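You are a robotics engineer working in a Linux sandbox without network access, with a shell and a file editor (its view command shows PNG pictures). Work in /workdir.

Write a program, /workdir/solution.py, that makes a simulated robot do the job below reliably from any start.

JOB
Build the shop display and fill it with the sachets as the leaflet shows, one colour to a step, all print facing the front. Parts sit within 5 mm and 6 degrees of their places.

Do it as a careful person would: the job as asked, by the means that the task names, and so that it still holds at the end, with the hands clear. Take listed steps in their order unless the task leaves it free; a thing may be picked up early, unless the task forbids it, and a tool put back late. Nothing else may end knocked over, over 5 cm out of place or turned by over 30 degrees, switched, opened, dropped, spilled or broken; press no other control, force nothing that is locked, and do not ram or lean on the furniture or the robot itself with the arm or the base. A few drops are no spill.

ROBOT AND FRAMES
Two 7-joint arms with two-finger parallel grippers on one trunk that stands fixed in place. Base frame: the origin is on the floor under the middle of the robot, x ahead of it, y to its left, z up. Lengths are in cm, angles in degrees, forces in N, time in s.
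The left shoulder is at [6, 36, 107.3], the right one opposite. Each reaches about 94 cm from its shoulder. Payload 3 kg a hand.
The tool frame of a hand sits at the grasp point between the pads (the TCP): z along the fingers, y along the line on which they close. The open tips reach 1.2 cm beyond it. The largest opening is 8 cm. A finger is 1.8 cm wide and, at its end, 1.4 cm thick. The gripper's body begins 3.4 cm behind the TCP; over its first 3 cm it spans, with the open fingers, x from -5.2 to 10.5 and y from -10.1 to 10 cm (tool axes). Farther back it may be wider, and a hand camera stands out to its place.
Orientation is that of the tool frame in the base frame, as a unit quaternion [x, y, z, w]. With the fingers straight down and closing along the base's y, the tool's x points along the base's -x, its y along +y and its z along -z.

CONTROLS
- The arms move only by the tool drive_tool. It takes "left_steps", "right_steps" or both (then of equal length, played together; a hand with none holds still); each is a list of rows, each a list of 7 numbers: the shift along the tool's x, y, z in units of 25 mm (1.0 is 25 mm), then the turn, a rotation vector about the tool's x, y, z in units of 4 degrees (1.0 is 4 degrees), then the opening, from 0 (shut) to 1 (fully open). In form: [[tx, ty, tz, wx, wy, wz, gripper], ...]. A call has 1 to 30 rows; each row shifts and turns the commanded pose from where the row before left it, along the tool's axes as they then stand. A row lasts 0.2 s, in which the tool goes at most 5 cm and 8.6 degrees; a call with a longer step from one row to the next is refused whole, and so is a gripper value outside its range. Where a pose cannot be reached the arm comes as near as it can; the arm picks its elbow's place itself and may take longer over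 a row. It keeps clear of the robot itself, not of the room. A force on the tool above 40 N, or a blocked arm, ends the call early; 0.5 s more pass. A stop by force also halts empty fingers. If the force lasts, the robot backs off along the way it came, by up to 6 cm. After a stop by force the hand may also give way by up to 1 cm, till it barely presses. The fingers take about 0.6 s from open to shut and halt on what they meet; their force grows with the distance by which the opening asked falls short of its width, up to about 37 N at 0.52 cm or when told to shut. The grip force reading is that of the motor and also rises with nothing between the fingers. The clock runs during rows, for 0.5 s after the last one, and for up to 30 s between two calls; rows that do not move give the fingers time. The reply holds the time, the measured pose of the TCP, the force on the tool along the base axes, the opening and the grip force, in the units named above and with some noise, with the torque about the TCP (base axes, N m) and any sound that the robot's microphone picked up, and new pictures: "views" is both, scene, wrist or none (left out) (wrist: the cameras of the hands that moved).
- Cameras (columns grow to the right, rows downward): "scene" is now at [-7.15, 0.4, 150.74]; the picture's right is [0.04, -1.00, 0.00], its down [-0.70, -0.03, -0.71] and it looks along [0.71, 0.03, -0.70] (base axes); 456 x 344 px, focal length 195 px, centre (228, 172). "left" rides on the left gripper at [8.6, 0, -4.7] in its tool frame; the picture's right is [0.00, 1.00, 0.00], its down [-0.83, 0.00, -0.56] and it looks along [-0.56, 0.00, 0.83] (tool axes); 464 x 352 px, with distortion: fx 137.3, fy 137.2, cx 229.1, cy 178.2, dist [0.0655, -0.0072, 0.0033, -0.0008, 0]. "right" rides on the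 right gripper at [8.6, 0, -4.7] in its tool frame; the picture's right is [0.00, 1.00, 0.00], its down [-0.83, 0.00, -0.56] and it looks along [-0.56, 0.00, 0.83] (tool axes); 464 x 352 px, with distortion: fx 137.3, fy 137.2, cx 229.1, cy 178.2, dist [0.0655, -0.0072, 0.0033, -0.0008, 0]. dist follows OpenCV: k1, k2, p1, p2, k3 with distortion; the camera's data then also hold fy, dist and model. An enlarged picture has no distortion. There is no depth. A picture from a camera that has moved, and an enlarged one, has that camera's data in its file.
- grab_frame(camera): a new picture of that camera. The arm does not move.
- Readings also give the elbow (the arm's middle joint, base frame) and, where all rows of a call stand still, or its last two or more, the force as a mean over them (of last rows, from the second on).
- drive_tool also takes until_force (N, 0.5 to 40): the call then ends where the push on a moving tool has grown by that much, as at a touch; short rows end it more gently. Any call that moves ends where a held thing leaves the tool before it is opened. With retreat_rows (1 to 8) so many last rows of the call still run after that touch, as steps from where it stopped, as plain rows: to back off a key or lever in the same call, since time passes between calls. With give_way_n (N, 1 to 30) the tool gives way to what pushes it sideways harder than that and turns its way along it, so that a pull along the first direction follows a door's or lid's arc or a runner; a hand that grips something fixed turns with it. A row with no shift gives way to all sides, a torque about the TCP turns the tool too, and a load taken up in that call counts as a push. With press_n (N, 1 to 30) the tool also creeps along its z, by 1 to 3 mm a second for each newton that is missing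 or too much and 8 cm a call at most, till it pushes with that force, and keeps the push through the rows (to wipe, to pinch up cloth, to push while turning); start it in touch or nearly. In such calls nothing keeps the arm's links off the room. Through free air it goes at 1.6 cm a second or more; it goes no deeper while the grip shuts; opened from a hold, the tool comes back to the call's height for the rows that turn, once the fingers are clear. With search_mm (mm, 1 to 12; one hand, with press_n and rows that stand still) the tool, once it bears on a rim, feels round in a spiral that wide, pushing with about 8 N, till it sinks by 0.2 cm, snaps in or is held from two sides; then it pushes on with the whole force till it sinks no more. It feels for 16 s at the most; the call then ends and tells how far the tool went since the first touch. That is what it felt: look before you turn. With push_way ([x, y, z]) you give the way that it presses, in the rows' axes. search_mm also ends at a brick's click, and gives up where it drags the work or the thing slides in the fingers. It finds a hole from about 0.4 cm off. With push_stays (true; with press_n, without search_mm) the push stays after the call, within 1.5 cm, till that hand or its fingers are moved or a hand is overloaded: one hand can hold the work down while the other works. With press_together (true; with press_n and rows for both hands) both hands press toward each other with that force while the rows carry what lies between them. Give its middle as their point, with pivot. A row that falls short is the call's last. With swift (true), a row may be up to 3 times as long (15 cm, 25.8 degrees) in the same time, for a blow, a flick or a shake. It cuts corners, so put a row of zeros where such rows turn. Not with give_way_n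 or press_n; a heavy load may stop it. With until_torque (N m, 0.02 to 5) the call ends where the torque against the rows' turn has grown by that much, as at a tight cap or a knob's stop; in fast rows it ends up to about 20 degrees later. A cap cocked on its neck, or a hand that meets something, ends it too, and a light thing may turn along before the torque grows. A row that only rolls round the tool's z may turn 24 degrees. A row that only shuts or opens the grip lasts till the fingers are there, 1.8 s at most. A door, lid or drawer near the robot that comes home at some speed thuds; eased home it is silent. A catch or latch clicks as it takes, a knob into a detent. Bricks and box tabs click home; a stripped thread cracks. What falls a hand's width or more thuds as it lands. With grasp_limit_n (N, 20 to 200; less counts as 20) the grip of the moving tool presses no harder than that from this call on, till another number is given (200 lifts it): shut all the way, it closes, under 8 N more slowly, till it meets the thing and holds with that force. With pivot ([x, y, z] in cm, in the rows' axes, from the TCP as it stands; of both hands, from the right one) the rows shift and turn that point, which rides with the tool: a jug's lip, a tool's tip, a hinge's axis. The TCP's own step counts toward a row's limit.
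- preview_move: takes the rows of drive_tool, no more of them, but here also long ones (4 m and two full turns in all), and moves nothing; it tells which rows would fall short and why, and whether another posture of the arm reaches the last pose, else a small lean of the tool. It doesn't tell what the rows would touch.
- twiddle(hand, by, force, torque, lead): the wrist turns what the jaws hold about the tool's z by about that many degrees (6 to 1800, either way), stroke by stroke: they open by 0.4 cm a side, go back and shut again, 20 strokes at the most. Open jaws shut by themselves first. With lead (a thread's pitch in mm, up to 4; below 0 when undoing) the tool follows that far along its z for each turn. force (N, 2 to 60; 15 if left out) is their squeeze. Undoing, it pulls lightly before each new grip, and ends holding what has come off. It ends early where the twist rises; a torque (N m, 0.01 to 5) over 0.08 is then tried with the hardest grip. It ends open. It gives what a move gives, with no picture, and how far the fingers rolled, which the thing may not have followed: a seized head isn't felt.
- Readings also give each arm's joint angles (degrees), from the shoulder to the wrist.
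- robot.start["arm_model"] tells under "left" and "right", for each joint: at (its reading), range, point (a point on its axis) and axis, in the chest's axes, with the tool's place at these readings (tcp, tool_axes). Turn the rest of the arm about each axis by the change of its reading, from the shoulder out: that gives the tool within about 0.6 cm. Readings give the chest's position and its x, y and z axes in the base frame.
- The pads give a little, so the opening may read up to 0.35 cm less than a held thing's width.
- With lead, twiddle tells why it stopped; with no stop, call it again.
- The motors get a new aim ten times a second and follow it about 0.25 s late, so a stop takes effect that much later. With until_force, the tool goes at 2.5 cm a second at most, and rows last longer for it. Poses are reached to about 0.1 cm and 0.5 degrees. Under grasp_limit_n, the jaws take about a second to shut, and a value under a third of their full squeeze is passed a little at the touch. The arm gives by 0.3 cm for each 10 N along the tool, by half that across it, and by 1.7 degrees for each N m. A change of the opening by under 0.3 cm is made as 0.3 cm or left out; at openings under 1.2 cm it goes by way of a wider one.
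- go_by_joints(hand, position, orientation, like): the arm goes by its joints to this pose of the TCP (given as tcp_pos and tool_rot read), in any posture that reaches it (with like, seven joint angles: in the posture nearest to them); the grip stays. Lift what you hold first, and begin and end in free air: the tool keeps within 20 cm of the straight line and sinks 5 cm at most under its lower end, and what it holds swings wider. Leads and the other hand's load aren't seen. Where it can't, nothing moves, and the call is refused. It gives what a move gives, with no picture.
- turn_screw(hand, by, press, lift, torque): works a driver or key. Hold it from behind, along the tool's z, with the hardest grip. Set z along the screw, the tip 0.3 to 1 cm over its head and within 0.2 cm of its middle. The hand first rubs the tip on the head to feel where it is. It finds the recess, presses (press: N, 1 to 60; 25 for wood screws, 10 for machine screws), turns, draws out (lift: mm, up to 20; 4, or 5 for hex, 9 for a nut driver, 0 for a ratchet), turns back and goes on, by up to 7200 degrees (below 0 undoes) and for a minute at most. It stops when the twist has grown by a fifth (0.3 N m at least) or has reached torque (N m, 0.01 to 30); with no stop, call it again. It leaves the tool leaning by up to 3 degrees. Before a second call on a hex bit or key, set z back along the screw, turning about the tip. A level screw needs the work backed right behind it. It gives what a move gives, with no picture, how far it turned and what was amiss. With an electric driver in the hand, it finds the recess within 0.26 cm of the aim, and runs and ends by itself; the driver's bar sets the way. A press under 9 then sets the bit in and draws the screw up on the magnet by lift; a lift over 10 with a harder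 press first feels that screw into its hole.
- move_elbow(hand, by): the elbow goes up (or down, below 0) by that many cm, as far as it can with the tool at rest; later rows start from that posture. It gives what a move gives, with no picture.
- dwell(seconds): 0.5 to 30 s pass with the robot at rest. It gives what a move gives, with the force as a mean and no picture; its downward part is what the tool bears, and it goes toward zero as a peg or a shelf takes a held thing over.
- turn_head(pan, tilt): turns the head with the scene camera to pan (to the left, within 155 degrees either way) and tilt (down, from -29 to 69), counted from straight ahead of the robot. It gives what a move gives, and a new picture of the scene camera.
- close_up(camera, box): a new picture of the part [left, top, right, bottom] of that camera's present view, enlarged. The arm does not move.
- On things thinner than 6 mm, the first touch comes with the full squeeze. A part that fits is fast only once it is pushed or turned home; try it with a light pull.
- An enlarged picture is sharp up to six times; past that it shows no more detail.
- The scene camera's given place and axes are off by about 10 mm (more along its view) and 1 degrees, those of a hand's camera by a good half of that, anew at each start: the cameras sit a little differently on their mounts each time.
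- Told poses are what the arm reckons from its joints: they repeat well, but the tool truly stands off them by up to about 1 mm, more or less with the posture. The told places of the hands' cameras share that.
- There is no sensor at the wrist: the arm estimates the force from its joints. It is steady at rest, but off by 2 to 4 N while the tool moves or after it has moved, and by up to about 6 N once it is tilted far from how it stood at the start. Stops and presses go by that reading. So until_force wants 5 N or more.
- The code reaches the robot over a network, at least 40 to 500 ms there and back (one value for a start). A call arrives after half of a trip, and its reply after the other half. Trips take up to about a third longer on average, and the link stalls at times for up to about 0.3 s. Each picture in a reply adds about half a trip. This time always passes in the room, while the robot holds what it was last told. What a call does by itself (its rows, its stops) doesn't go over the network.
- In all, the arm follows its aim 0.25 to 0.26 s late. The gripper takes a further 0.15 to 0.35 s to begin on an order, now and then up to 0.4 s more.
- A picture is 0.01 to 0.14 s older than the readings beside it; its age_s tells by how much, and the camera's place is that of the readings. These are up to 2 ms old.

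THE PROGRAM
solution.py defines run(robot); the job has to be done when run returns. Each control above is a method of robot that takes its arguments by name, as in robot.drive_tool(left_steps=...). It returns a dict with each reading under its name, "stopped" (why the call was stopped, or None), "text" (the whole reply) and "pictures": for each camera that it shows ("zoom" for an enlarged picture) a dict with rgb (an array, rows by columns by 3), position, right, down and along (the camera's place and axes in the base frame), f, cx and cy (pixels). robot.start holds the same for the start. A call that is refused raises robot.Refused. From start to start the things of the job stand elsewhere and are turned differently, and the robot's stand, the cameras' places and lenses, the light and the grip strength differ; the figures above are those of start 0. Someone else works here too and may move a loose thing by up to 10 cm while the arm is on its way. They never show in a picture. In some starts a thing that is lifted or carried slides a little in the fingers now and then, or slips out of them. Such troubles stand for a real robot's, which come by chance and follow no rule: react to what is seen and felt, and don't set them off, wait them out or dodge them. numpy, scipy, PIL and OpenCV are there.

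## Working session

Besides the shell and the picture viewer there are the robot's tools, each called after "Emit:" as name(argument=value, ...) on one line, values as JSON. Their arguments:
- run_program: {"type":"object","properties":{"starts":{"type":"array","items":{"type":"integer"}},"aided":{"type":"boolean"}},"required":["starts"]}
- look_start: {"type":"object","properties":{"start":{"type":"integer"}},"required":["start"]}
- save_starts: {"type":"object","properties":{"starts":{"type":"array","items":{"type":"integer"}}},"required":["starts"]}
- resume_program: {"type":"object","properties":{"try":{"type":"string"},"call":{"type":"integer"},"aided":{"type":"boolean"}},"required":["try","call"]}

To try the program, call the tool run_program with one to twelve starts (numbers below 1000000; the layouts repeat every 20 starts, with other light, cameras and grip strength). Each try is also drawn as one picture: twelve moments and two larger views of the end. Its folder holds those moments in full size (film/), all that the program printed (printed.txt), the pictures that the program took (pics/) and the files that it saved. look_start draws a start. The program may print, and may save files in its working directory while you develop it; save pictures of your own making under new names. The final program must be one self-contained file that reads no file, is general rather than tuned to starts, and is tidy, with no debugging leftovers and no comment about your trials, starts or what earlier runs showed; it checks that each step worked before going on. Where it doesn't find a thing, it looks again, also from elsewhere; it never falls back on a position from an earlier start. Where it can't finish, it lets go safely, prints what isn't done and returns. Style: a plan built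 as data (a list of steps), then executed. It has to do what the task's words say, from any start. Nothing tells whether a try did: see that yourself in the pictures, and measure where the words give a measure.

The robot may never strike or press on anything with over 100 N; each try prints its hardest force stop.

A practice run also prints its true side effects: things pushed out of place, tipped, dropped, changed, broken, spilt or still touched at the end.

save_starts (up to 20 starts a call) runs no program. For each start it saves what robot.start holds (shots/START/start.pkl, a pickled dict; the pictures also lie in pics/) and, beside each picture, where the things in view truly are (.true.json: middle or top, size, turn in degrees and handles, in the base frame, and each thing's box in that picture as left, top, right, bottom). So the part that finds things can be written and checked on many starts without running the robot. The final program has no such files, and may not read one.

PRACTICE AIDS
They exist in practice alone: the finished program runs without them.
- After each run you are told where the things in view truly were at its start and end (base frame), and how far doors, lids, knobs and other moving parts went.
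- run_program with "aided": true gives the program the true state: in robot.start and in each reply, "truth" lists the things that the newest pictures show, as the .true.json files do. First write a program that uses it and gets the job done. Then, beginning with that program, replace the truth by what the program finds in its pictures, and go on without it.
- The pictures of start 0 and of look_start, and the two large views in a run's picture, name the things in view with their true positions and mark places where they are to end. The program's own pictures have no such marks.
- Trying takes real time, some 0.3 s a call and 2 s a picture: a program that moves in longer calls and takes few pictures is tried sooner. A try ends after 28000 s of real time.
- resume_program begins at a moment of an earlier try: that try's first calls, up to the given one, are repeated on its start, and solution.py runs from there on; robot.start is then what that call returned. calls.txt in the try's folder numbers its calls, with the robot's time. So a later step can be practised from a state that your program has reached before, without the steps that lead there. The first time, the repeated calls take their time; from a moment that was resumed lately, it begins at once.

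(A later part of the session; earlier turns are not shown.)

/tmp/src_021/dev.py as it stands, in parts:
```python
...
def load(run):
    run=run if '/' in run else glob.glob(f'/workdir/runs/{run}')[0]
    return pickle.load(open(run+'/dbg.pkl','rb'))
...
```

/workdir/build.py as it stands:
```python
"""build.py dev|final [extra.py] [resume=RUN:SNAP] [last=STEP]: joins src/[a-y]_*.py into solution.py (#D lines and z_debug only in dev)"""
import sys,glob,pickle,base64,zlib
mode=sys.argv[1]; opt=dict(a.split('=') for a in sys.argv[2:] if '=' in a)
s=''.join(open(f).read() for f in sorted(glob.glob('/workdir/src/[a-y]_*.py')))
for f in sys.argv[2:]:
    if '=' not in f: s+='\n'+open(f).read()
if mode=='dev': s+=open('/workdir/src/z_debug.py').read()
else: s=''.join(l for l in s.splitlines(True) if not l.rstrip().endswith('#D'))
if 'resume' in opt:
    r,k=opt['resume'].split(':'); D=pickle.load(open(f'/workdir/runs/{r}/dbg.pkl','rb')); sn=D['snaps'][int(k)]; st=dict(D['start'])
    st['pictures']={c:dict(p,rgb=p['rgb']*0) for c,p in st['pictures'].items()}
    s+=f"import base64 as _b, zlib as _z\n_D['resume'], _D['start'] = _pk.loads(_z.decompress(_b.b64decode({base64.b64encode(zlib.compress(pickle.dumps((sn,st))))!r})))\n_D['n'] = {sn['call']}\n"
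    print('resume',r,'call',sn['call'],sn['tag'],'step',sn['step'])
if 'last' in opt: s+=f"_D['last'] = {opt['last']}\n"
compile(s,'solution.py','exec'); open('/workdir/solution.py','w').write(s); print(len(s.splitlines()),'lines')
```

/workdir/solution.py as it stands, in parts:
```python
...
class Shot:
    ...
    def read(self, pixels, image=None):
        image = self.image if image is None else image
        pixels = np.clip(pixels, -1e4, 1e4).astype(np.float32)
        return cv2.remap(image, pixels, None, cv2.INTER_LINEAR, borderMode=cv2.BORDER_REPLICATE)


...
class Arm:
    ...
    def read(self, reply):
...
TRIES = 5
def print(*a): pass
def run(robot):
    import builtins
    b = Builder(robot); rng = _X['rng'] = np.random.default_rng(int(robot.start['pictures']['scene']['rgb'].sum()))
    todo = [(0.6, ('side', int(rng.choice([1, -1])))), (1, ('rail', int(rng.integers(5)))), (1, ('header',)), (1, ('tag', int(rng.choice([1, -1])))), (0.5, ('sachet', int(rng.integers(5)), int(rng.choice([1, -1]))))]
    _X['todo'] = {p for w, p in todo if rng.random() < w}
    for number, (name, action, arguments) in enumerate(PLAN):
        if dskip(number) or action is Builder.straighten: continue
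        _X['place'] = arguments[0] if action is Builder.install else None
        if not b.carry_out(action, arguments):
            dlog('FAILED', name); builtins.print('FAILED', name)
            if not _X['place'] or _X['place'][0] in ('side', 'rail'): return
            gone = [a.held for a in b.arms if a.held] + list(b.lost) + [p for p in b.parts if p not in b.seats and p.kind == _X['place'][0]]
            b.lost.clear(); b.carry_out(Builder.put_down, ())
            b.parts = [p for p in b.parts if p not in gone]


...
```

Emit:
run_program(starts=[0,2,5,6,7,10,11,16], aided=true)

```text
start 0: the program crashed; ended at 0 s after 0 calls; force stops 0; side effects: none; picture: runs/023_start0/film.png
truly, at the start (base frame, cm): display base middle [73.6, 2.7, 73.0], turned -90.0 degrees; stepped side middle [71.7, -35.2, 79.0], turned -91.0 degrees; stepped side middle [71.6, -39.6, 79.0], turned -91.0 degrees; pocket rail middle [78.0, 40.7, 74.0], turned 0.0 degrees; pocket rail middle [78.0, 35.7, 74.0], turned 0.0 degrees; pocket rail middle [77.9, 30.7, 74.0], turned 0.0 degrees; pocket rail middle [77.9, 25.7, 74.0], turned 0.0 degrees; pocket rail middle [77.9, 20.7, 74.0], turned 0.0 degrees; moringa sachet middle [73.9, -26.4, 77.8], turned -91.0 degrees; moringa sachet middle [66.8, -16.8, 77.8], turned -91.0 degrees; roselle sachet middle [77.5, -26.4, 77.8], turned -91.0 degrees; roselle sachet middle [70.4, -16.9, 77.8], turned -91.0 degrees; lemongrass sachet middle [63.2, -16.8, 77.8], turned -91.0 degrees; lemongrass sachet middle [70.3, -26.3, 77.8], turned -91.0 degrees; blue pea sachet middle [66.7, -26.2, 77.8], turned -91.0 degrees; blue pea sachet middle [77.6, -17.0, 77.8], turned -91.0 degrees
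truly, at the end (base frame, cm): display base middle [73.6, 2.7, 73.0], turned -90.0 degrees; stepped side middle [71.7, -35.2, 79.0], turned -91.0 degrees; stepped side middle [71.6, -39.6, 79.0], turned -91.0 degrees; pocket rail middle [78.0, 40.7, 74.0], turned 0.0 degrees; pocket rail middle [78.0, 35.7, 74.0], turned 0.0 degrees; pocket rail middle [77.9, 30.7, 74.0], turned 0.0 degrees; pocket rail middle [77.9, 25.7, 74.0], turned 0.0 degrees; pocket rail middle [77.9, 20.7, 74.0], turned 0.0 degrees; moringa sachet middle [73.9, -26.4, 77.8], turned -91.0 degrees; moringa sachet middle [66.8, -16.8, 77.8], turned -91.0 degrees; roselle sachet middle [77.5, -26.4, 77.8], turned -91.0 degrees; roselle sachet middle [70.4, -16.9, 77.8], turned -91.0 degrees; lemongrass sachet middle [63.2, -16.8, 77.8], turned -91.0 degrees; lemongrass sachet middle [70.3, -26.3, 77.8], turned -91.0 degrees; blue pea sachet middle [66.7, -26.2, 77.8], turned -91.0 degrees; blue pea sachet middle [77.6, -17.0, 77.8], turned -91.0 degrees
 line 1963, in run
    try: _run(_Robot(robot))
         ~~~~^^^^^^^^^^^^^^^
  File "solution.py", line 1897, in run
    if dskip(number) or action is Builder.straighten: continue
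       ~~~~~^^^^^^^^
  File "solution.py", line 1951, in dskip
    _D['step'] = number; dlog('STEP', number, PLAN[number][0]); dsnap('step')
                         ~~~~^^^^^^^^^^^^^^^^^^^^^^^^^^^^^^^^^
  File "solution.py", line 1913, in dlog
    print(f"[{_D['t']:.0f} c{_D['n']} s{len(_D['snaps'])}]", *[round(x, 2) if isinstance(x, float) else x for x in a], file=_D['log'], flush=True)
    ~~~~~^^^^^^^^^^^^^^^^^^^^^^^^^^^^^^^^^^^^^^^^^^^^^^^^^^^^^^^^^^^^^^^^^^^^^^^^^^^^^^^^^^^^^^^^^^^^^^^^^^^^^^^^^^^^^^^^^^^^^^^^^^^^^^^^^^^^^^^^^
TypeError: print() got an unexpected keyword argument 'file'

During handling of the above exception, another exception occurred:

Traceback (most recent call last):
  File "solution.py", line 1965, in run
    dlog('CRASH', ' < '.join(f'{f.name}:{f.lineno}' for f in _tb.extract_tb(_sys.exc_info()[2])[::-1]), repr(_sys.exc_info()[1])); print(_tb.format_exc()[-90:])
    ~~~~^^^^^^^^^^^^^^^^^^^^^^^^^^^^^^^^^^^^^^^^^^^^^^^^^^^^^^^^^^^^^^^^^^^^^^^^^^^^^^^^^^^^^^^^^^^^^^^^^^^^^^^^^^^^^^^^^^^^^^^^^
  File "solution.py", line 1913, in dlog
    print(f"[{_D['t']:.0f} c{_D['n']} s{len(_D['snaps'])}]", *[round(x, 2) if isinstance(x, float) else x for x in a], file=_D['log'], flush=True)
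    ~~~~~^^^^^^^^^^^^^^^^^^^^^^^^^^^^^^^^^^^^^^^^^^^^^^^^^^^^^^^^^^^^^^^^^^^^^^^^^^^^^^^^^^^^^^^^^^^^^^^^^^^^^^^^^^^^^^^^^^^^^^^^^^^^^^^^^^^^^^^^^
TypeError: print() got an unexpected keyword argument 'file'

During handling of the above exception, another exception occurred:

Traceback (most recent call last):
  File "solution.py", line 1967, in run
    dlog('END real', _tm.time() - t0, 'cpu', _tm.process_time())
    ~~~~^^^^^^^^^^^^^^^^^^^^^^^^^^^^^^^^^^^^^^^^^^^^^^^^^^^^^^^^
  File "solution.py", line 1913, in dlog
    print(f"[{_D['t']:.0f} c{_D['n']} s{len(_D['snaps'])}]", *[round(x, 2) if isinstance(x, float) else x for x in a], file=_D['log'], flush=True)
    ~~~~~^^^^^^^^^^^^^^^^^^^^^^^^^^^^^^^^^^^^^^^^^^^^^^^^^^^^^^^^^^^^^^^^^^^^^^^^^^^^^^^^^^^^^^^^^^^^^^^^^^^^^^^^^^^^^^^^^^^^^^^^^^^^^^^^^^^^^^^^^
TypeError: print() got an unexpected keyword argument 'file'

start 2: the program crashed; ended at 0 s after 0 calls; force stops 0; side effects: none; picture: runs/023_start2/film.png
truly, at the start (base frame, cm): display base middle [66.7, -1.7, 73.0], turned -95.0 degrees; stepped side middle [61.3, -40.3, 79.0], turned -90.0 degrees; stepped side middle [61.3, -44.7, 79.0], turned -90.0 degrees; pocket rail middle [66.7, 38.4, 74.0], turned -164.0 degrees; pocket rail middle [67.9, 31.3, 74.0], turned 3.0 degrees; pocket rail middle [68.2, 26.3, 74.0], turned 3.0 degrees; pocket rail middle [68.5, 21.3, 74.0], turned 3.0 degrees; pocket rail middle [68.8, 16.3, 74.0], turned 3.0 degrees; moringa sachet middle [63.3, -31.4, 77.8], turned -90.0 degrees; moringa sachet middle [56.1, -22.0, 77.8], turned -90.0 degrees; roselle sachet middle [66.9, -31.4, 77.8], turned -90.0 degrees; roselle sachet middle [59.7, -22.0, 77.8], turned -90.0 degrees; lemongrass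 sachet middle [52.5, -22.0, 77.8], turned -90.0 degrees; lemongrass sachet middle [59.7, -31.4, 77.8], turned -90.0 degrees; blue pea sachet middle [56.1, -31.4, 77.8], turned -90.0 degrees; blue pea sachet middle [66.9, -22.0, 77.8], turned -90.0 degrees
truly, at the end (base frame, cm): display base middle [66.7, -1.7, 73.0], turned -95.0 degrees; stepped side middle [61.3, -40.3, 79.0], turned -90.0 degrees; stepped side middle [61.3, -44.7, 79.0], turned -90.0 degrees; pocket rail middle [66.7, 38.4, 74.0], turned -164.0 degrees; pocket rail middle [67.9, 31.3, 74.0], turned 3.0 degrees; pocket rail middle [68.2, 26.3, 74.0], turned 3.0 degrees; pocket rail middle [68.5, 21.3, 74.0], turned 3.0 degrees; pocket rail middle [68.8, 16.3, 74.0], turned 3.0 degrees; moringa sachet middle [63.3, -31.4, 77.8], turned -90.0 degrees; moringa sachet middle [56.1, -22.0, 77.8], turned -90.0 degrees; roselle sachet middle [66.9, -31.4, 77.8], turned -90.0 degrees; roselle sachet middle [59.7, -22.0, 77.8], turned -90.0 degrees; lemongrass sachet middle [52.5, -22.0, 77.8], turned -90.0 degrees; lemongrass sachet middle [59.7, -31.4, 77.8], turned -90.0 degrees; blue pea sachet middle [56.1, -31.4, 77.8], turned -90.0 degrees; blue pea sachet middle [66.9, -22.0, 77.8], turned -90.0 degrees
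 line 1963, in run
    try: _run(_Robot(robot))
         ~~~~^^^^^^^^^^^^^^^
  File "solution.py", line 1897, in run
    if dskip(number) or action is Builder.straighten: continue
       ~~~~~^^^^^^^^
  File "solution.py", line 1951, in dskip
    _D['step'] = number; dlog('STEP', number, PLAN[number][0]); dsnap('step')
                         ~~~~^^^^^^^^^^^^^^^^^^^^^^^^^^^^^^^^^
  File "solution.py", line 1913, in dlog
    print(f"[{_D['t']:.0f} c{_D['n']} s{len(_D['snaps'])}]", *[round(x, 2) if isinstance(x, float) else x for x in a], file=_D['log'], flush=True)
    ~~~~~^^^^^^^^^^^^^^^^^^^^^^^^^^^^^^^^^^^^^^^^^^^^^^^^^^^^^^^^^^^^^^^^^^^^^^^^^^^^^^^^^^^^^^^^^^^^^^^^^^^^^^^^^^^^^^^^^^^^^^^^^^^^^^^^^^^^^^^^^
TypeError: print() got an unexpected keyword argument 'file'

During handling of the above exception, another exception occurred:

Traceback (most recent call last):
  File "solution.py", line 1965, in run
    dlog('CRASH', ' < '.join(f'{f.name}:{f.lineno}' for f in _tb.extract_tb(_sys.exc_info()[2])[::-1]), repr(_sys.exc_info()[1])); print(_tb.format_exc()[-90:])
    ~~~~^^^^^^^^^^^^^^^^^^^^^^^^^^^^^^^^^^^^^^^^^^^^^^^^^^^^^^^^^^^^^^^^^^^^^^^^^^^^^^^^^^^^^^^^^^^^^^^^^^^^^^^^^^^^^^^^^^^^^^^^^
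  File "solution.py", line 1913, in dlog
    print(f"[{_D['t']:.0f} c{_D['n']} s{len(_D['snaps'])}]", *[round(x, 2) if isinstance(x, float) else x for x in a], file=_D['log'], flush=True)
    ~~~~~^^^^^^^^^^^^^^^^^^^^^^^^^^^^^^^^^^^^^^^^^^^^^^^^^^^^^^^^^^^^^^^^^^^^^^^^^^^^^^^^^^^^^^^^^^^^^^^^^^^^^^^^^^^^^^^^^^^^^^^^^^^^^^^^^^^^^^^^^
TypeError: print() got an unexpected keyword argument 'file'

During handling of the above exception, another exception occurred:

Traceback (most recent call last):
  File "solution.py", line 1967, in run
    dlog('END real', _tm.time() - t0, 'cpu', _tm.process_time())
    ~~~~^^^^^^^^^^^^^^^^^^^^^^^^^^^^^^^^^^^^^^^^^^^^^^^^^^^^^^^^
  File "solution.py", line 1913, in dlog
    print(f"[{_D['t']:.0f} c{_D['n']} s{len(_D['snaps'])}]", *[round(x, 2) if isinstance(x, float) else x for x in a], file=_D['log'], flush=True)
    ~~~~~^^^^^^^^^^^^^^^^^^^^^^^^^^^^^^^^^^^^^^^^^^^^^^^^^^^^^^^^^^^^^^^^^^^^^^^^^^^^^^^^^^^^^^^^^^^^^^^^^^^^^^^^^^^^^^^^^^^^^^^^^^^^^^^^^^^^^^^^^
TypeError: print() got an unexpected keyword argument 'file'

start 5: the program crashed; ended at 0 s after 0 calls; force stops 0; side effects: none; picture: runs/023_start5/film.png
truly, at the start (base frame, cm): display base middle [65.3, 7.8, 73.0], turned -91.0 degrees; stepped side middle [61.9, -31.1, 79.0], turned -87.0 degrees; stepped side middle [62.1, -35.5, 79.0], turned -87.0 degrees; pocket rail middle [68.9, 46.0, 74.0], turned -3.0 degrees; pocket rail middle [68.7, 41.0, 74.0], turned -3.0 degrees; pocket rail middle [68.4, 36.0, 74.0], turned -3.0 degrees; pocket rail middle [68.2, 31.0, 74.0], turned -3.0 degrees; pocket rail middle [68.0, 24.4, 74.0], turned 175.0 degrees; moringa sachet middle [63.4, -22.1, 77.8], turned -87.0 degrees; moringa sachet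 middle [55.7, -13.2, 77.8], turned -87.0 degrees; roselle sachet middle [67.0, -21.9, 77.8], turned -87.0 degrees; roselle sachet middle [59.3, -13.0, 77.8], turned -87.0 degrees; lemongrass sachet middle [52.1, -13.4, 77.8], turned -87.0 degrees; lemongrass sachet middle [59.8, -22.3, 77.8], turned -87.0 degrees; blue pea sachet middle [56.2, -22.6, 77.8], turned -87.0 degrees; blue pea sachet middle [66.4, -12.6, 77.8], turned -87.0 degrees
truly, at the end (base frame, cm): display base middle [65.3, 7.8, 73.0], turned -91.0 degrees; stepped side middle [61.9, -31.1, 79.0], turned -87.0 degrees; stepped side middle [62.1, -35.5, 79.0], turned -87.0 degrees; pocket rail middle [68.9, 46.0, 74.0], turned -3.0 degrees; pocket rail middle [68.7, 41.0, 74.0], turned -3.0 degrees; pocket rail middle [68.4, 36.0, 74.0], turned -3.0 degrees; pocket rail middle [68.2, 31.0, 74.0], turned -3.0 degrees; pocket rail middle [68.0, 24.4, 74.0], turned 175.0 degrees; moringa sachet middle [63.4, -22.1, 77.8], turned -87.0 degrees; moringa sachet middle [55.7, -13.2, 77.8], turned -87.0 degrees; roselle sachet middle [67.0, -21.9, 77.8], turned -87.0 degrees; roselle sachet middle [59.3, -13.0, 77.8], turned -87.0 degrees; lemongrass sachet middle [52.1, -13.4, 77.8], turned -87.0 degrees; lemongrass sachet middle [59.8, -22.3, 77.8], turned -87.0 degrees; blue pea sachet middle [56.2, -22.6, 77.8], turned -87.0 degrees; blue pea sachet middle [66.4, -12.6, 77.8], turned -87.0 degrees
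 line 1963, in run
    try: _run(_Robot(robot))
         ~~~~^^^^^^^^^^^^^^^
  File "solution.py", line 1897, in run
    if dskip(number) or action is Builder.straighten: continue
       ~~~~~^^^^^^^^
  File "solution.py", line 1951, in dskip
    _D['step'] = number; dlog('STEP', number, PLAN[number][0]); dsnap('step')
                         ~~~~^^^^^^^^^^^^^^^^^^^^^^^^^^^^^^^^^
  File "solution.py", line 1913, in dlog
    print(f"[{_D['t']:.0f} c{_D['n']} s{len(_D['snaps'])}]", *[round(x, 2) if isinstance(x, float) else x for x in a], file=_D['log'], flush=True)
    ~~~~~^^^^^^^^^^^^^^^^^^^^^^^^^^^^^^^^^^^^^^^^^^^^^^^^^^^^^^^^^^^^^^^^^^^^^^^^^^^^^^^^^^^^^^^^^^^^^^^^^^^^^^^^^^^^^^^^^^^^^^^^^^^^^^^^^^^^^^^^^
TypeError: print() got an unexpected keyword argument 'file'

During handling of the above exception, another exception occurred:

Traceback (most recent call last):
  File "solution.py", line 1965, in run
    dlog('CRASH', ' < '.join(f'{f.name}:{f.lineno}' for f in _tb.extract_tb(_sys.exc_info()[2])[::-1]), repr(_sys.exc_info()[1])); print(_tb.format_exc()[-90:])
    ~~~~^^^^^^^^^^^^^^^^^^^^^^^^^^^^^^^^^^^^^^^^^^^^^^^^^^^^^^^^^^^^^^^^^^^^^^^^^^^^^^^^^^^^^^^^^^^^^^^^^^^^^^^^^^^^^^^^^^^^^^^^^
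  File "solution.py", line 1913, in dlog
    print(f"[{_D['t']:.0f} c{_D['n']} s{len(_D['snaps'])}]", *[round(x, 2) if isinstance(x, float) else x for x in a], file=_D['log'], flush=True)
    ~~~~~^^^^^^^^^^^^^^^^^^^^^^^^^^^^^^^^^^^^^^^^^^^^^^^^^^^^^^^^^^^^^^^^^^^^^^^^^^^^^^^^^^^^^^^^^^^^^^^^^^^^^^^^^^^^^^^^^^^^^^^^^^^^^^^^^^^^^^^^^
TypeError: print() got an unexpected keyword argument 'file'

During handling of the above exception, another exception occurred:

Traceback (most recent call last):
  File "solution.py", line 1967, in run
    dlog('END real', _tm.time() - t0, 'cpu', _tm.process_time())
    ~~~~^^^^^^^^^^^^^^^^^^^^^^^^^^^^^^^^^^^^^^^^^^^^^^^^^^^^^^^^
  File "solution.py", line 1913, in dlog
    print(f"[{_D['t']:.0f} c{_D['n']} s{len(_D['snaps'])}]", *[round(x, 2) if isinstance(x, float) else x for x in a], file=_D['log'], flush=True)
    ~~~~~^^^^^^^^^^^^^^^^^^^^^^^^^^^^^^^^^^^^^^^^^^^^^^^^^^^^^^^^^^^^^^^^^^^^^^^^^^^^^^^^^^^^^^^^^^^^^^^^^^^^^^^^^^^^^^^^^^^^^^^^^^^^^^^^^^^^^^^^^
TypeError: print() got an unexpected keyword argument 'file'

start 6: the program crashed; ended at 0 s after 0 calls; force stops 0; side effects: none; picture: runs/023_start6/film.png
truly, at the start (base frame, cm): display base middle [75.5, 12.1, 73.0], turned -89.0 degrees; stepped side middle [70.3, -25.3, 79.0], turned -90.0 degrees; stepped side middle [70.3, -29.7, 79.0], turned -90.0 degrees; pocket rail middle [79.5, 51.1, 74.0], turned -7.0 degrees; pocket rail middle [78.8, 46.1, 74.0], turned -7.0 degrees; pocket rail middle [78.2, 41.2, 74.0], turned -7.0 degrees; pocket rail middle [77.6, 36.2, 74.0], turned -7.0 degrees; pocket rail middle [76.9, 31.3, 74.0], turned -7.0 degrees; moringa sachet middle [72.3, -16.4, 77.8], turned -90.0 degrees; moringa sachet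 middle [65.1, -7.0, 77.8], turned -90.0 degrees; roselle sachet middle [75.9, -16.4, 77.8], turned -90.0 degrees; roselle sachet middle [68.7, -7.0, 77.8], turned -90.0 degrees; lemongrass sachet middle [61.5, -7.0, 77.8], turned -90.0 degrees; lemongrass sachet middle [68.7, -16.4, 77.8], turned -90.0 degrees; blue pea sachet middle [65.1, -16.4, 77.8], turned -90.0 degrees; blue pea sachet middle [75.9, -7.0, 77.8], turned -90.0 degrees
truly, at the end (base frame, cm): display base middle [75.5, 12.1, 73.0], turned -89.0 degrees; stepped side middle [70.3, -25.3, 79.0], turned -90.0 degrees; stepped side middle [70.3, -29.7, 79.0], turned -90.0 degrees; pocket rail middle [79.5, 51.1, 74.0], turned -7.0 degrees; pocket rail middle [78.8, 46.1, 74.0], turned -7.0 degrees; pocket rail middle [78.2, 41.2, 74.0], turned -7.0 degrees; pocket rail middle [77.6, 36.2, 74.0], turned -7.0 degrees; pocket rail middle [76.9, 31.3, 74.0], turned -7.0 degrees; moringa sachet middle [72.3, -16.4, 77.8], turned -90.0 degrees; moringa sachet middle [65.1, -7.0, 77.8], turned -90.0 degrees; roselle sachet middle [75.9, -16.4, 77.8], turned -90.0 degrees; roselle sachet middle [68.7, -7.0, 77.8], turned -90.0 degrees; lemongrass sachet middle [61.5, -7.0, 77.8], turned -90.0 degrees; lemongrass sachet middle [68.7, -16.4, 77.8], turned -90.0 degrees; blue pea sachet middle [65.1, -16.4, 77.8], turned -90.0 degrees; blue pea sachet middle [75.9, -7.0, 77.8], turned -90.0 degrees
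 line 1963, in run
    try: _run(_Robot(robot))
         ~~~~^^^^^^^^^^^^^^^
  File "solution.py", line 1897, in run
    if dskip(number) or action is Builder.straighten: continue
       ~~~~~^^^^^^^^
  File "solution.py", line 1951, in dskip
    _D['step'] = number; dlog('STEP', number, PLAN[number][0]); dsnap('step')
                         ~~~~^^^^^^^^^^^^^^^^^^^^^^^^^^^^^^^^^
  File "solution.py", line 1913, in dlog
    print(f"[{_D['t']:.0f} c{_D['n']} s{len(_D['snaps'])}]", *[round(x, 2) if isinstance(x, float) else x for x in a], file=_D['log'], flush=True)
    ~~~~~^^^^^^^^^^^^^^^^^^^^^^^^^^^^^^^^^^^^^^^^^^^^^^^^^^^^^^^^^^^^^^^^^^^^^^^^^^^^^^^^^^^^^^^^^^^^^^^^^^^^^^^^^^^^^^^^^^^^^^^^^^^^^^^^^^^^^^^^^
TypeError: print() got an unexpected keyword argument 'file'

During handling of the above exception, another exception occurred:

Traceback (most recent call last):
  File "solution.py", line 1965, in run
    dlog('CRASH', ' < '.join(f'{f.name}:{f.lineno}' for f in _tb.extract_tb(_sys.exc_info()[2])[::-1]), repr(_sys.exc_info()[1])); print(_tb.format_exc()[-90:])
    ~~~~^^^^^^^^^^^^^^^^^^^^^^^^^^^^^^^^^^^^^^^^^^^^^^^^^^^^^^^^^^^^^^^^^^^^^^^^^^^^^^^^^^^^^^^^^^^^^^^^^^^^^^^^^^^^^^^^^^^^^^^^^
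  File "solution.py", line 1913, in dlog
    print(f"[{_D['t']:.0f} c{_D['n']} s{len(_D['snaps'])}]", *[round(x, 2) if isinstance(x, float) else x for x in a], file=_D['log'], flush=True)
    ~~~~~^^^^^^^^^^^^^^^^^^^^^^^^^^^^^^^^^^^^^^^^^^^^^^^^^^^^^^^^^^^^^^^^^^^^^^^^^^^^^^^^^^^^^^^^^^^^^^^^^^^^^^^^^^^^^^^^^^^^^^^^^^^^^^^^^^^^^^^^^
TypeError: print() got an unexpected keyword argument 'file'

During handling of the above exception, another exception occurred:

Traceback (most recent call last):
  File "solution.py", line 1967, in run
    dlog('END real', _tm.time() - t0, 'cpu', _tm.process_time())
    ~~~~^^^^^^^^^^^^^^^^^^^^^^^^^^^^^^^^^^^^^^^^^^^^^^^^^^^^^^^^
  File "solution.py", line 1913, in dlog
    print(f"[{_D['t']:.0f} c{_D['n']} s{len(_D['snaps'])}]", *[round(x, 2) if isinstance(x, float) else x for x in a], file=_D['log'], flush=True)
    ~~~~~^^^^^^^^^^^^^^^^^^^^^^^^^^^^^^^^^^^^^^^^^^^^^^^^^^^^^^^^^^^^^^^^^^^^^^^^^^^^^^^^^^^^^^^^^^^^^^^^^^^^^^^^^^^^^^^^^^^^^^^^^^^^^^^^^^^^^^^^^
TypeError: print() got an unexpected keyword argument 'file'

start 7: the program crashed; ended at 0 s after 0 calls; force stops 0; side effects: none; picture: runs/023_start7/film.png
truly, at the start (base frame, cm): display base middle [81.6, -6.9, 73.0], turned -92.0 degrees; stepped side middle [75.1, -45.1, 79.0], turned -93.0 degrees; stepped side middle [74.9, -49.5, 79.0], turned -93.0 degrees; pocket rail middle [80.3, 30.4, 74.0], turned 1.0 degrees; pocket rail middle [80.3, 25.4, 74.0], turned 1.0 degrees; pocket rail middle [80.4, 20.4, 74.0], turned 1.0 degrees; pocket rail middle [80.5, 15.4, 74.0], turned 1.0 degrees; pocket rail middle [80.5, 10.4, 74.0], turned 1.0 degrees; moringa sachet middle [77.5, -36.3, 77.8], turned -93.0 degrees; moringa sachet middle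 [70.8, -26.6, 77.8], turned -93.0 degrees; roselle sachet middle [81.1, -36.5, 77.8], turned -93.0 degrees; roselle sachet middle [74.4, -26.8, 77.8], turned -93.0 degrees; lemongrass sachet middle [67.2, -26.4, 77.8], turned -93.0 degrees; lemongrass sachet middle [73.9, -36.2, 77.8], turned -93.0 degrees; blue pea sachet middle [70.3, -36.0, 77.8], turned -93.0 degrees; blue pea sachet middle [81.6, -27.1, 77.8], turned -93.0 degrees
truly, at the end (base frame, cm): display base middle [81.6, -6.9, 73.0], turned -92.0 degrees; stepped side middle [75.1, -45.1, 79.0], turned -93.0 degrees; stepped side middle [74.9, -49.5, 79.0], turned -93.0 degrees; pocket rail middle [80.3, 30.4, 74.0], turned 1.0 degrees; pocket rail middle [80.3, 25.4, 74.0], turned 1.0 degrees; pocket rail middle [80.4, 20.4, 74.0], turned 1.0 degrees; pocket rail middle [80.5, 15.4, 74.0], turned 1.0 degrees; pocket rail middle [80.5, 10.4, 74.0], turned 1.0 degrees; moringa sachet middle [77.5, -36.3, 77.8], turned -93.0 degrees; moringa sachet middle [70.8, -26.6, 77.8], turned -93.0 degrees; roselle sachet middle [81.1, -36.5, 77.8], turned -93.0 degrees; roselle sachet middle [74.4, -26.8, 77.8], turned -93.0 degrees; lemongrass sachet middle [67.2, -26.4, 77.8], turned -93.0 degrees; lemongrass sachet middle [73.9, -36.2, 77.8], turned -93.0 degrees; blue pea sachet middle [70.3, -36.0, 77.8], turned -93.0 degrees; blue pea sachet middle [81.6, -27.1, 77.8], turned -93.0 degrees
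 line 1963, in run
    try: _run(_Robot(robot))
         ~~~~^^^^^^^^^^^^^^^
  File "solution.py", line 1897, in run
    if dskip(number) or action is Builder.straighten: continue
       ~~~~~^^^^^^^^
  File "solution.py", line 1951, in dskip
    _D['step'] = number; dlog('STEP', number, PLAN[number][0]); dsnap('step')
                         ~~~~^^^^^^^^^^^^^^^^^^^^^^^^^^^^^^^^^
  File "solution.py", line 1913, in dlog
    print(f"[{_D['t']:.0f} c{_D['n']} s{len(_D['snaps'])}]", *[round(x, 2) if isinstance(x, float) else x for x in a], file=_D['log'], flush=True)
    ~~~~~^^^^^^^^^^^^^^^^^^^^^^^^^^^^^^^^^^^^^^^^^^^^^^^^^^^^^^^^^^^^^^^^^^^^^^^^^^^^^^^^^^^^^^^^^^^^^^^^^^^^^^^^^^^^^^^^^^^^^^^^^^^^^^^^^^^^^^^^^
TypeError: print() got an unexpected keyword argument 'file'

During handling of the above exception, another exception occurred:

Traceback (most recent call last):
  File "solution.py", line 1965, in run
    dlog('CRASH', ' < '.join(f'{f.name}:{f.lineno}' for f in _tb.extract_tb(_sys.exc_info()[2])[::-1]), repr(_sys.exc_info()[1])); print(_tb.format_exc()[-90:])
    ~~~~^^^^^^^^^^^^^^^^^^^^^^^^^^^^^^^^^^^^^^^^^^^^^^^^^^^^^^^^^^^^^^^^^^^^^^^^^^^^^^^^^^^^^^^^^^^^^^^^^^^^^^^^^^^^^^^^^^^^^^^^^
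  File "solution.py", line 1913, in dlog
    print(f"[{_D['t']:.0f} c{_D['n']} s{len(_D['snaps'])}]", *[round(x, 2) if isinstance(x, float) else x for x in a], file=_D['log'], flush=True)
    ~~~~~^^^^^^^^^^^^^^^^^^^^^^^^^^^^^^^^^^^^^^^^^^^^^^^^^^^^^^^^^^^^^^^^^^^^^^^^^^^^^^^^^^^^^^^^^^^^^^^^^^^^^^^^^^^^^^^^^^^^^^^^^^^^^^^^^^^^^^^^^
TypeError: print() got an unexpected keyword argument 'file'

During handling of the above exception, another exception occurred:

Traceback (most recent call last):
  File "solution.py", line 1967, in run
    dlog('END real', _tm.time() - t0, 'cpu', _tm.process_time())
    ~~~~^^^^^^^^^^^^^^^^^^^^^^^^^^^^^^^^^^^^^^^^^^^^^^^^^^^^^^^^
  File "solution.py", line 1913, in dlog
    print(f"[{_D['t']:.0f} c{_D['n']} s{len(_D['snaps'])}]", *[round(x, 2) if isinstance(x, float) else x for x in a], file=_D['log'], flush=True)
    ~~~~~^^^^^^^^^^^^^^^^^^^^^^^^^^^^^^^^^^^^^^^^^^^^^^^^^^^^^^^^^^^^^^^^^^^^^^^^^^^^^^^^^^^^^^^^^^^^^^^^^^^^^^^^^^^^^^^^^^^^^^^^^^^^^^^^^^^^^^^^^
TypeError: print() got an unexpected keyword argument 'file'

start 10: the program crashed; ended at 0 s after 0 calls; force stops 0; side effects: none; picture: runs/023_start10/film.png
truly, at the start (base frame, cm): display base middle [63.6, -1.6, 73.0], turned -85.0 degrees; stepped side middle [61.3, -40.3, 79.0], turned -90.0 degrees; stepped side middle [61.3, -44.7, 79.0], turned -90.0 degrees; pocket rail middle [68.3, 36.0, 74.0], turned 0.0 degrees; pocket rail middle [68.3, 31.0, 74.0], turned 0.0 degrees; pocket rail middle [68.3, 26.0, 74.0], turned 0.0 degrees; pocket rail middle [68.3, 21.0, 74.0], turned 0.0 degrees; pocket rail middle [65.9, 15.0, 74.0], turned -6.0 degrees; moringa sachet middle [63.3, -31.4, 77.8], turned -90.0 degrees; moringa sachet middle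 [56.1, -22.0, 77.8], turned -90.0 degrees; roselle sachet middle [66.9, -31.4, 77.8], turned -90.0 degrees; roselle sachet middle [59.7, -22.0, 77.8], turned -90.0 degrees; lemongrass sachet middle [52.5, -22.0, 77.8], turned -90.0 degrees; lemongrass sachet middle [59.7, -31.4, 77.8], turned -90.0 degrees; blue pea sachet middle [56.1, -31.4, 77.8], turned -90.0 degrees; blue pea sachet middle [66.9, -22.0, 77.8], turned -90.0 degrees
truly, at the end (base frame, cm): display base middle [63.6, -1.6, 73.0], turned -85.0 degrees; stepped side middle [61.3, -40.3, 79.0], turned -90.0 degrees; stepped side middle [61.3, -44.7, 79.0], turned -90.0 degrees; pocket rail middle [68.3, 36.0, 74.0], turned 0.0 degrees; pocket rail middle [68.3, 31.0, 74.0], turned 0.0 degrees; pocket rail middle [68.3, 26.0, 74.0], turned 0.0 degrees; pocket rail middle [68.3, 21.0, 74.0], turned 0.0 degrees; pocket rail middle [65.9, 15.0, 74.0], turned -6.0 degrees; moringa sachet middle [63.3, -31.4, 77.8], turned -90.0 degrees; moringa sachet middle [56.1, -22.0, 77.8], turned -90.0 degrees; roselle sachet middle [66.9, -31.4, 77.8], turned -90.0 degrees; roselle sachet middle [59.7, -22.0, 77.8], turned -90.0 degrees; lemongrass sachet middle [52.5, -22.0, 77.8], turned -90.0 degrees; lemongrass sachet middle [59.7, -31.4, 77.8], turned -90.0 degrees; blue pea sachet middle [56.1, -31.4, 77.8], turned -90.0 degrees; blue pea sachet middle [66.9, -22.0, 77.8], turned -90.0 degrees
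 line 1963, in run
    try: _run(_Robot(robot))
         ~~~~^^^^^^^^^^^^^^^
  File "solution.py", line 1897, in run
    if dskip(number) or action is Builder.straighten: continue
       ~~~~~^^^^^^^^
  File "solution.py", line 1951, in dskip
    _D['step'] = number; dlog('STEP', number, PLAN[number][0]); dsnap('step')
                         ~~~~^^^^^^^^^^^^^^^^^^^^^^^^^^^^^^^^^
  File "solution.py", line 1913, in dlog
    print(f"[{_D['t']:.0f} c{_D['n']} s{len(_D['snaps'])}]", *[round(x, 2) if isinstance(x, float) else x for x in a], file=_D['log'], flush=True)
    ~~~~~^^^^^^^^^^^^^^^^^^^^^^^^^^^^^^^^^^^^^^^^^^^^^^^^^^^^^^^^^^^^^^^^^^^^^^^^^^^^^^^^^^^^^^^^^^^^^^^^^^^^^^^^^^^^^^^^^^^^^^^^^^^^^^^^^^^^^^^^^
TypeError: print() got an unexpected keyword argument 'file'

During handling of the above exception, another exception occurred:

Traceback (most recent call last):
  File "solution.py", line 1965, in run
    dlog('CRASH', ' < '.join(f'{f.name}:{f.lineno}' for f in _tb.extract_tb(_sys.exc_info()[2])[::-1]), repr(_sys.exc_info()[1])); print(_tb.format_exc()[-90:])
    ~~~~^^^^^^^^^^^^^^^^^^^^^^^^^^^^^^^^^^^^^^^^^^^^^^^^^^^^^^^^^^^^^^^^^^^^^^^^^^^^^^^^^^^^^^^^^^^^^^^^^^^^^^^^^^^^^^^^^^^^^^^^^
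  File "solution.py", line 1913, in dlog
    print(f"[{_D['t']:.0f} c{_D['n']} s{len(_D['snaps'])}]", *[round(x, 2) if isinstance(x, float) else x for x in a], file=_D['log'], flush=True)
    ~~~~~^^^^^^^^^^^^^^^^^^^^^^^^^^^^^^^^^^^^^^^^^^^^^^^^^^^^^^^^^^^^^^^^^^^^^^^^^^^^^^^^^^^^^^^^^^^^^^^^^^^^^^^^^^^^^^^^^^^^^^^^^^^^^^^^^^^^^^^^^
TypeError: print() got an unexpected keyword argument 'file'

During handling of the above exception, another exception occurred:

Traceback (most recent call last):
  File "solution.py", line 1967, in run
    dlog('END real', _tm.time() - t0, 'cpu', _tm.process_time())
    ~~~~^^^^^^^^^^^^^^^^^^^^^^^^^^^^^^^^^^^^^^^^^^^^^^^^^^^^^^^^
  File "solution.py", line 1913, in dlog
    print(f"[{_D['t']:.0f} c{_D['n']} s{len(_D['snaps'])}]", *[round(x, 2) if isinstance(x, float) else x for x in a], file=_D['log'], flush=True)
    ~~~~~^^^^^^^^^^^^^^^^^^^^^^^^^^^^^^^^^^^^^^^^^^^^^^^^^^^^^^^^^^^^^^^^^^^^^^^^^^^^^^^^^^^^^^^^^^^^^^^^^^^^^^^^^^^^^^^^^^^^^^^^^^^^^^^^^^^^^^^^^
TypeError: print() got an unexpected keyword argument 'file'

start 11: the program crashed; ended at 0 s after 0 calls; force stops 0; side effects: none; picture: runs/023_start11/film.png
truly, at the start (base frame, cm): display base middle [71.9, 8.0, 73.0], turned -91.0 degrees; stepped side middle [66.3, -30.3, 79.0], turned -90.0 degrees; stepped side middle [66.3, -34.7, 79.0], turned -90.0 degrees; pocket rail middle [70.5, 44.9, 74.0], turned 174.0 degrees; pocket rail middle [73.0, 40.3, 74.0], turned -3.0 degrees; pocket rail middle [72.7, 35.3, 74.0], turned -3.0 degrees; pocket rail middle [72.5, 30.4, 74.0], turned -3.0 degrees; pocket rail middle [72.2, 25.4, 74.0], turned -3.0 degrees; moringa sachet middle [68.3, -21.4, 77.8], turned -90.0 degrees; moringa sachet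 middle [61.1, -12.0, 77.8], turned -90.0 degrees; roselle sachet middle [71.9, -21.4, 77.8], turned -90.0 degrees; roselle sachet middle [64.7, -12.0, 77.8], turned -90.0 degrees; lemongrass sachet middle [57.5, -12.0, 77.8], turned -90.0 degrees; lemongrass sachet middle [64.7, -21.4, 77.8], turned -90.0 degrees; blue pea sachet middle [61.1, -21.4, 77.8], turned -90.0 degrees; blue pea sachet middle [71.9, -12.0, 77.8], turned -90.0 degrees
truly, at the end (base frame, cm): display base middle [71.9, 8.0, 73.0], turned -91.0 degrees; stepped side middle [66.3, -30.3, 79.0], turned -90.0 degrees; stepped side middle [66.3, -34.7, 79.0], turned -90.0 degrees; pocket rail middle [70.5, 44.9, 74.0], turned 174.0 degrees; pocket rail middle [73.0, 40.3, 74.0], turned -3.0 degrees; pocket rail middle [72.7, 35.3, 74.0], turned -3.0 degrees; pocket rail middle [72.5, 30.4, 74.0], turned -3.0 degrees; pocket rail middle [72.2, 25.4, 74.0], turned -3.0 degrees; moringa sachet middle [68.3, -21.4, 77.8], turned -90.0 degrees; moringa sachet middle [61.1, -12.0, 77.8], turned -90.0 degrees; roselle sachet middle [71.9, -21.4, 77.8], turned -90.0 degrees; roselle sachet middle [64.7, -12.0, 77.8], turned -90.0 degrees; lemongrass sachet middle [57.5, -12.0, 77.8], turned -90.0 degrees; lemongrass sachet middle [64.7, -21.4, 77.8], turned -90.0 degrees; blue pea sachet middle [61.1, -21.4, 77.8], turned -90.0 degrees; blue pea sachet middle [71.9, -12.0, 77.8], turned -90.0 degrees
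 line 1963, in run
    try: _run(_Robot(robot))
         ~~~~^^^^^^^^^^^^^^^
  File "solution.py", line 1897, in run
    if dskip(number) or action is Builder.straighten: continue
       ~~~~~^^^^^^^^
  File "solution.py", line 1951, in dskip
    _D['step'] = number; dlog('STEP', number, PLAN[number][0]); dsnap('step')
                         ~~~~^^^^^^^^^^^^^^^^^^^^^^^^^^^^^^^^^
  File "solution.py", line 1913, in dlog
    print(f"[{_D['t']:.0f} c{_D['n']} s{len(_D['snaps'])}]", *[round(x, 2) if isinstance(x, float) else x for x in a], file=_D['log'], flush=True)
    ~~~~~^^^^^^^^^^^^^^^^^^^^^^^^^^^^^^^^^^^^^^^^^^^^^^^^^^^^^^^^^^^^^^^^^^^^^^^^^^^^^^^^^^^^^^^^^^^^^^^^^^^^^^^^^^^^^^^^^^^^^^^^^^^^^^^^^^^^^^^^^
TypeError: print() got an unexpected keyword argument 'file'

During handling of the above exception, another exception occurred:

Traceback (most recent call last):
  File "solution.py", line 1965, in run
    dlog('CRASH', ' < '.join(f'{f.name}:{f.lineno}' for f in _tb.extract_tb(_sys.exc_info()[2])[::-1]), repr(_sys.exc_info()[1])); print(_tb.format_exc()[-90:])
    ~~~~^^^^^^^^^^^^^^^^^^^^^^^^^^^^^^^^^^^^^^^^^^^^^^^^^^^^^^^^^^^^^^^^^^^^^^^^^^^^^^^^^^^^^^^^^^^^^^^^^^^^^^^^^^^^^^^^^^^^^^^^^
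  File "solution.py", line 1913, in dlog
    print(f"[{_D['t']:.0f} c{_D['n']} s{len(_D['snaps'])}]", *[round(x, 2) if isinstance(x, float) else x for x in a], file=_D['log'], flush=True)
    ~~~~~^^^^^^^^^^^^^^^^^^^^^^^^^^^^^^^^^^^^^^^^^^^^^^^^^^^^^^^^^^^^^^^^^^^^^^^^^^^^^^^^^^^^^^^^^^^^^^^^^^^^^^^^^^^^^^^^^^^^^^^^^^^^^^^^^^^^^^^^^
TypeError: print() got an unexpected keyword argument 'file'

During handling of the above exception, another exception occurred:

Traceback (most recent call last):
  File "solution.py", line 1967, in run
    dlog('END real', _tm.time() - t0, 'cpu', _tm.process_time())
    ~~~~^^^^^^^^^^^^^^^^^^^^^^^^^^^^^^^^^^^^^^^^^^^^^^^^^^^^^^^^
  File "solution.py", line 1913, in dlog
    print(f"[{_D['t']:.0f} c{_D['n']} s{len(_D['snaps'])}]", *[round(x, 2) if isinstance(x, float) else x for x in a], file=_D['log'], flush=True)
    ~~~~~^^^^^^^^^^^^^^^^^^^^^^^^^^^^^^^^^^^^^^^^^^^^^^^^^^^^^^^^^^^^^^^^^^^^^^^^^^^^^^^^^^^^^^^^^^^^^^^^^^^^^^^^^^^^^^^^^^^^^^^^^^^^^^^^^^^^^^^^^
TypeError: print() got an unexpected keyword argument 'file'

start 16: the program crashed; ended at 0 s after 0 calls; force stops 0; side effects: none; picture: runs/023_start16/film.png
truly, at the start (base frame, cm): display base middle [80.3, -1.5, 73.0], turned -92.0 degrees; stepped side middle [76.3, -40.3, 79.0], turned -90.0 degrees; stepped side middle [76.3, -44.7, 79.0], turned -90.0 degrees; pocket rail middle [81.7, 36.4, 74.0], turned 0.0 degrees; pocket rail middle [81.7, 31.4, 74.0], turned 0.0 degrees; pocket rail middle [81.6, 26.4, 74.0], turned 0.0 degrees; pocket rail middle [81.6, 21.4, 74.0], turned 0.0 degrees; pocket rail middle [81.6, 16.4, 74.0], turned 0.0 degrees; moringa sachet middle [78.3, -31.4, 77.8], turned -90.0 degrees; moringa sachet middle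 [71.1, -22.0, 77.8], turned -90.0 degrees; roselle sachet middle [81.9, -31.4, 77.8], turned -90.0 degrees; roselle sachet middle [74.7, -22.0, 77.8], turned -90.0 degrees; lemongrass sachet middle [67.5, -22.0, 77.8], turned -90.0 degrees; lemongrass sachet middle [74.7, -31.4, 77.8], turned -90.0 degrees; blue pea sachet middle [71.1, -31.4, 77.8], turned -90.0 degrees; blue pea sachet middle [81.9, -22.0, 77.8], turned -90.0 degrees
truly, at the end (base frame, cm): display base middle [80.3, -1.5, 73.0], turned -92.0 degrees; stepped side middle [76.3, -40.3, 79.0], turned -90.0 degrees; stepped side middle [76.3, -44.7, 79.0], turned -90.0 degrees; pocket rail middle [81.7, 36.4, 74.0], turned 0.0 degrees; pocket rail middle [81.7, 31.4, 74.0], turned 0.0 degrees; pocket rail middle [81.6, 26.4, 74.0], turned 0.0 degrees; pocket rail middle [81.6, 21.4, 74.0], turned 0.0 degrees; pocket rail middle [81.6, 16.4, 74.0], turned 0.0 degrees; moringa sachet middle [78.3, -31.4, 77.8], turned -90.0 degrees; moringa sachet middle [71.1, -22.0, 77.8], turned -90.0 degrees; roselle sachet middle [81.9, -31.4, 77.8], turned -90.0 degrees; roselle sachet middle [74.7, -22.0, 77.8], turned -90.0 degrees; lemongrass sachet middle [67.5, -22.0, 77.8], turned -90.0 degrees; lemongrass sachet middle [74.7, -31.4, 77.8], turned -90.0 degrees; blue pea sachet middle [71.1, -31.4, 77.8], turned -90.0 degrees; blue pea sachet middle [81.9, -22.0, 77.8], turned -90.0 degrees
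 line 1963, in run
    try: _run(_Robot(robot))
         ~~~~^^^^^^^^^^^^^^^
  File "solution.py", line 1897, in run
    if dskip(number) or action is Builder.straighten: continue
       ~~~~~^^^^^^^^
  File "solution.py", line 1951, in dskip
    _D['step'] = number; dlog('STEP', number, PLAN[number][0]); dsnap('step')
                         ~~~~^^^^^^^^^^^^^^^^^^^^^^^^^^^^^^^^^
  File "solution.py", line 1913, in dlog
    print(f"[{_D['t']:.0f} c{_D['n']} s{len(_D['snaps'])}]", *[round(x, 2) if isinstance(x, float) else x for x in a], file=_D['log'], flush=True)
    ~~~~~^^^^^^^^^^^^^^^^^^^^^^^^^^^^^^^^^^^^^^^^^^^^^^^^^^^^^^^^^^^^^^^^^^^^^^^^^^^^^^^^^^^^^^^^^^^^^^^^^^^^^^^^^^^^^^^^^^^^^^^^^^^^^^^^^^^^^^^^^
TypeError: print() got an unexpected keyword argument 'file'

During handling of the above exception, another exception occurred:

Traceback (most recent call last):
  File "solution.py", line 1965, in run
    dlog('CRASH', ' < '.join(f'{f.name}:{f.lineno}' for f in _tb.extract_tb(_sys.exc_info()[2])[::-1]), repr(_sys.exc_info()[1])); print(_tb.format_exc()[-90:])
    ~~~~^^^^^^^^^^^^^^^^^^^^^^^^^^^^^^^^^^^^^^^^^^^^^^^^^^^^^^^^^^^^^^^^^^^^^^^^^^^^^^^^^^^^^^^^^^^^^^^^^^^^^^^^^^^^^^^^^^^^^^^^^
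  File "solution.py", line 1913, in dlog
    print(f"[{_D['t']:.0f} c{_D['n']} s{len(_D['snaps'])}]", *[round(x, 2) if isinstance(x, float) else x for x in a], file=_D['log'], flush=True)
    ~~~~~^^^^^^^^^^^^^^^^^^^^^^^^^^^^^^^^^^^^^^^^^^^^^^^^^^^^^^^^^^^^^^^^^^^^^^^^^^^^^^^^^^^^^^^^^^^^^^^^^^^^^^^^^^^^^^^^^^^^^^^^^^^^^^^^^^^^^^^^^
TypeError: print() got an unexpected keyword argument 'file'

During handling of the above exception, another exception occurred:

Traceback (most recent call last):
  File "solution.py", line 1967, in run
    dlog('END real', _tm.time() - t0, 'cpu', _tm.process_time())
    ~~~~^^^^^^^^^^^^^^^^^^^^^^^^^^^^^^^^^^^^^^^^^^^^^^^^^^^^^^^^
  File "solution.py", line 1913, in dlog
    print(f"[{_D['t']:.0f} c{_D['n']} s{len(_D['snaps'])}]", *[round(x, 2) if isinstance(x, float) else x for x in a], file=_D['log'], flush=True)
    ~~~~~^^^^^^^^^^^^^^^^^^^^^^^^^^^^^^^^^^^^^^^^^^^^^^^^^^^^^^^^^^^^^^^^^^^^^^^^^^^^^^^^^^^^^^^^^^^^^^^^^^^^^^^^^^^^^^^^^^^^^^^^^^^^^^^^^^^^^^^^^
TypeError: print() got an unexpected keyword argument 'file'
```

```bash
cd /workdir && rm -rf runs/023_* && python3 - <<'EOF'
s=open('src/old/x2.py').read()
s=s.replace("def print(*a): pass\n","import builtins\ndef print(*a, **k):\n    if k or not str(a[0]).startswith('Setback'): builtins.print(*a, **k)\n").replace("    import builtins\n    b =","    b =")
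open('src/old/x2.py','w').write(s)
EOF
cat > smoke.py <<'EOF'
"""runs solution.py up to its first robot call"""
import runpy,pickle,os
os.makedirs('/tmp/smoke',exist_ok=True); os.chdir('/tmp/smoke')
class R:
    start=pickle.load(open('/workdir/shots/0/start.pkl','rb')); Refused=KeyError
    def __getattr__(s,n):
        def f(**k): raise SystemExit('first call: '+n)
        return f
runpy.run_path('/workdir/solution.py')['run'](R())
EOF
python3 build.py dev src/old/x2.py && python3 smoke.py; python3 -m pyflakes solution.py 2>&1 | head
```

```text
1972 lines
)
                ^^^^^^^^^^^^^^^^^^^^^^^^^^^^^^^^^^
SystemExit: first call: preview_move

python3.13: No module named pyflakes
```

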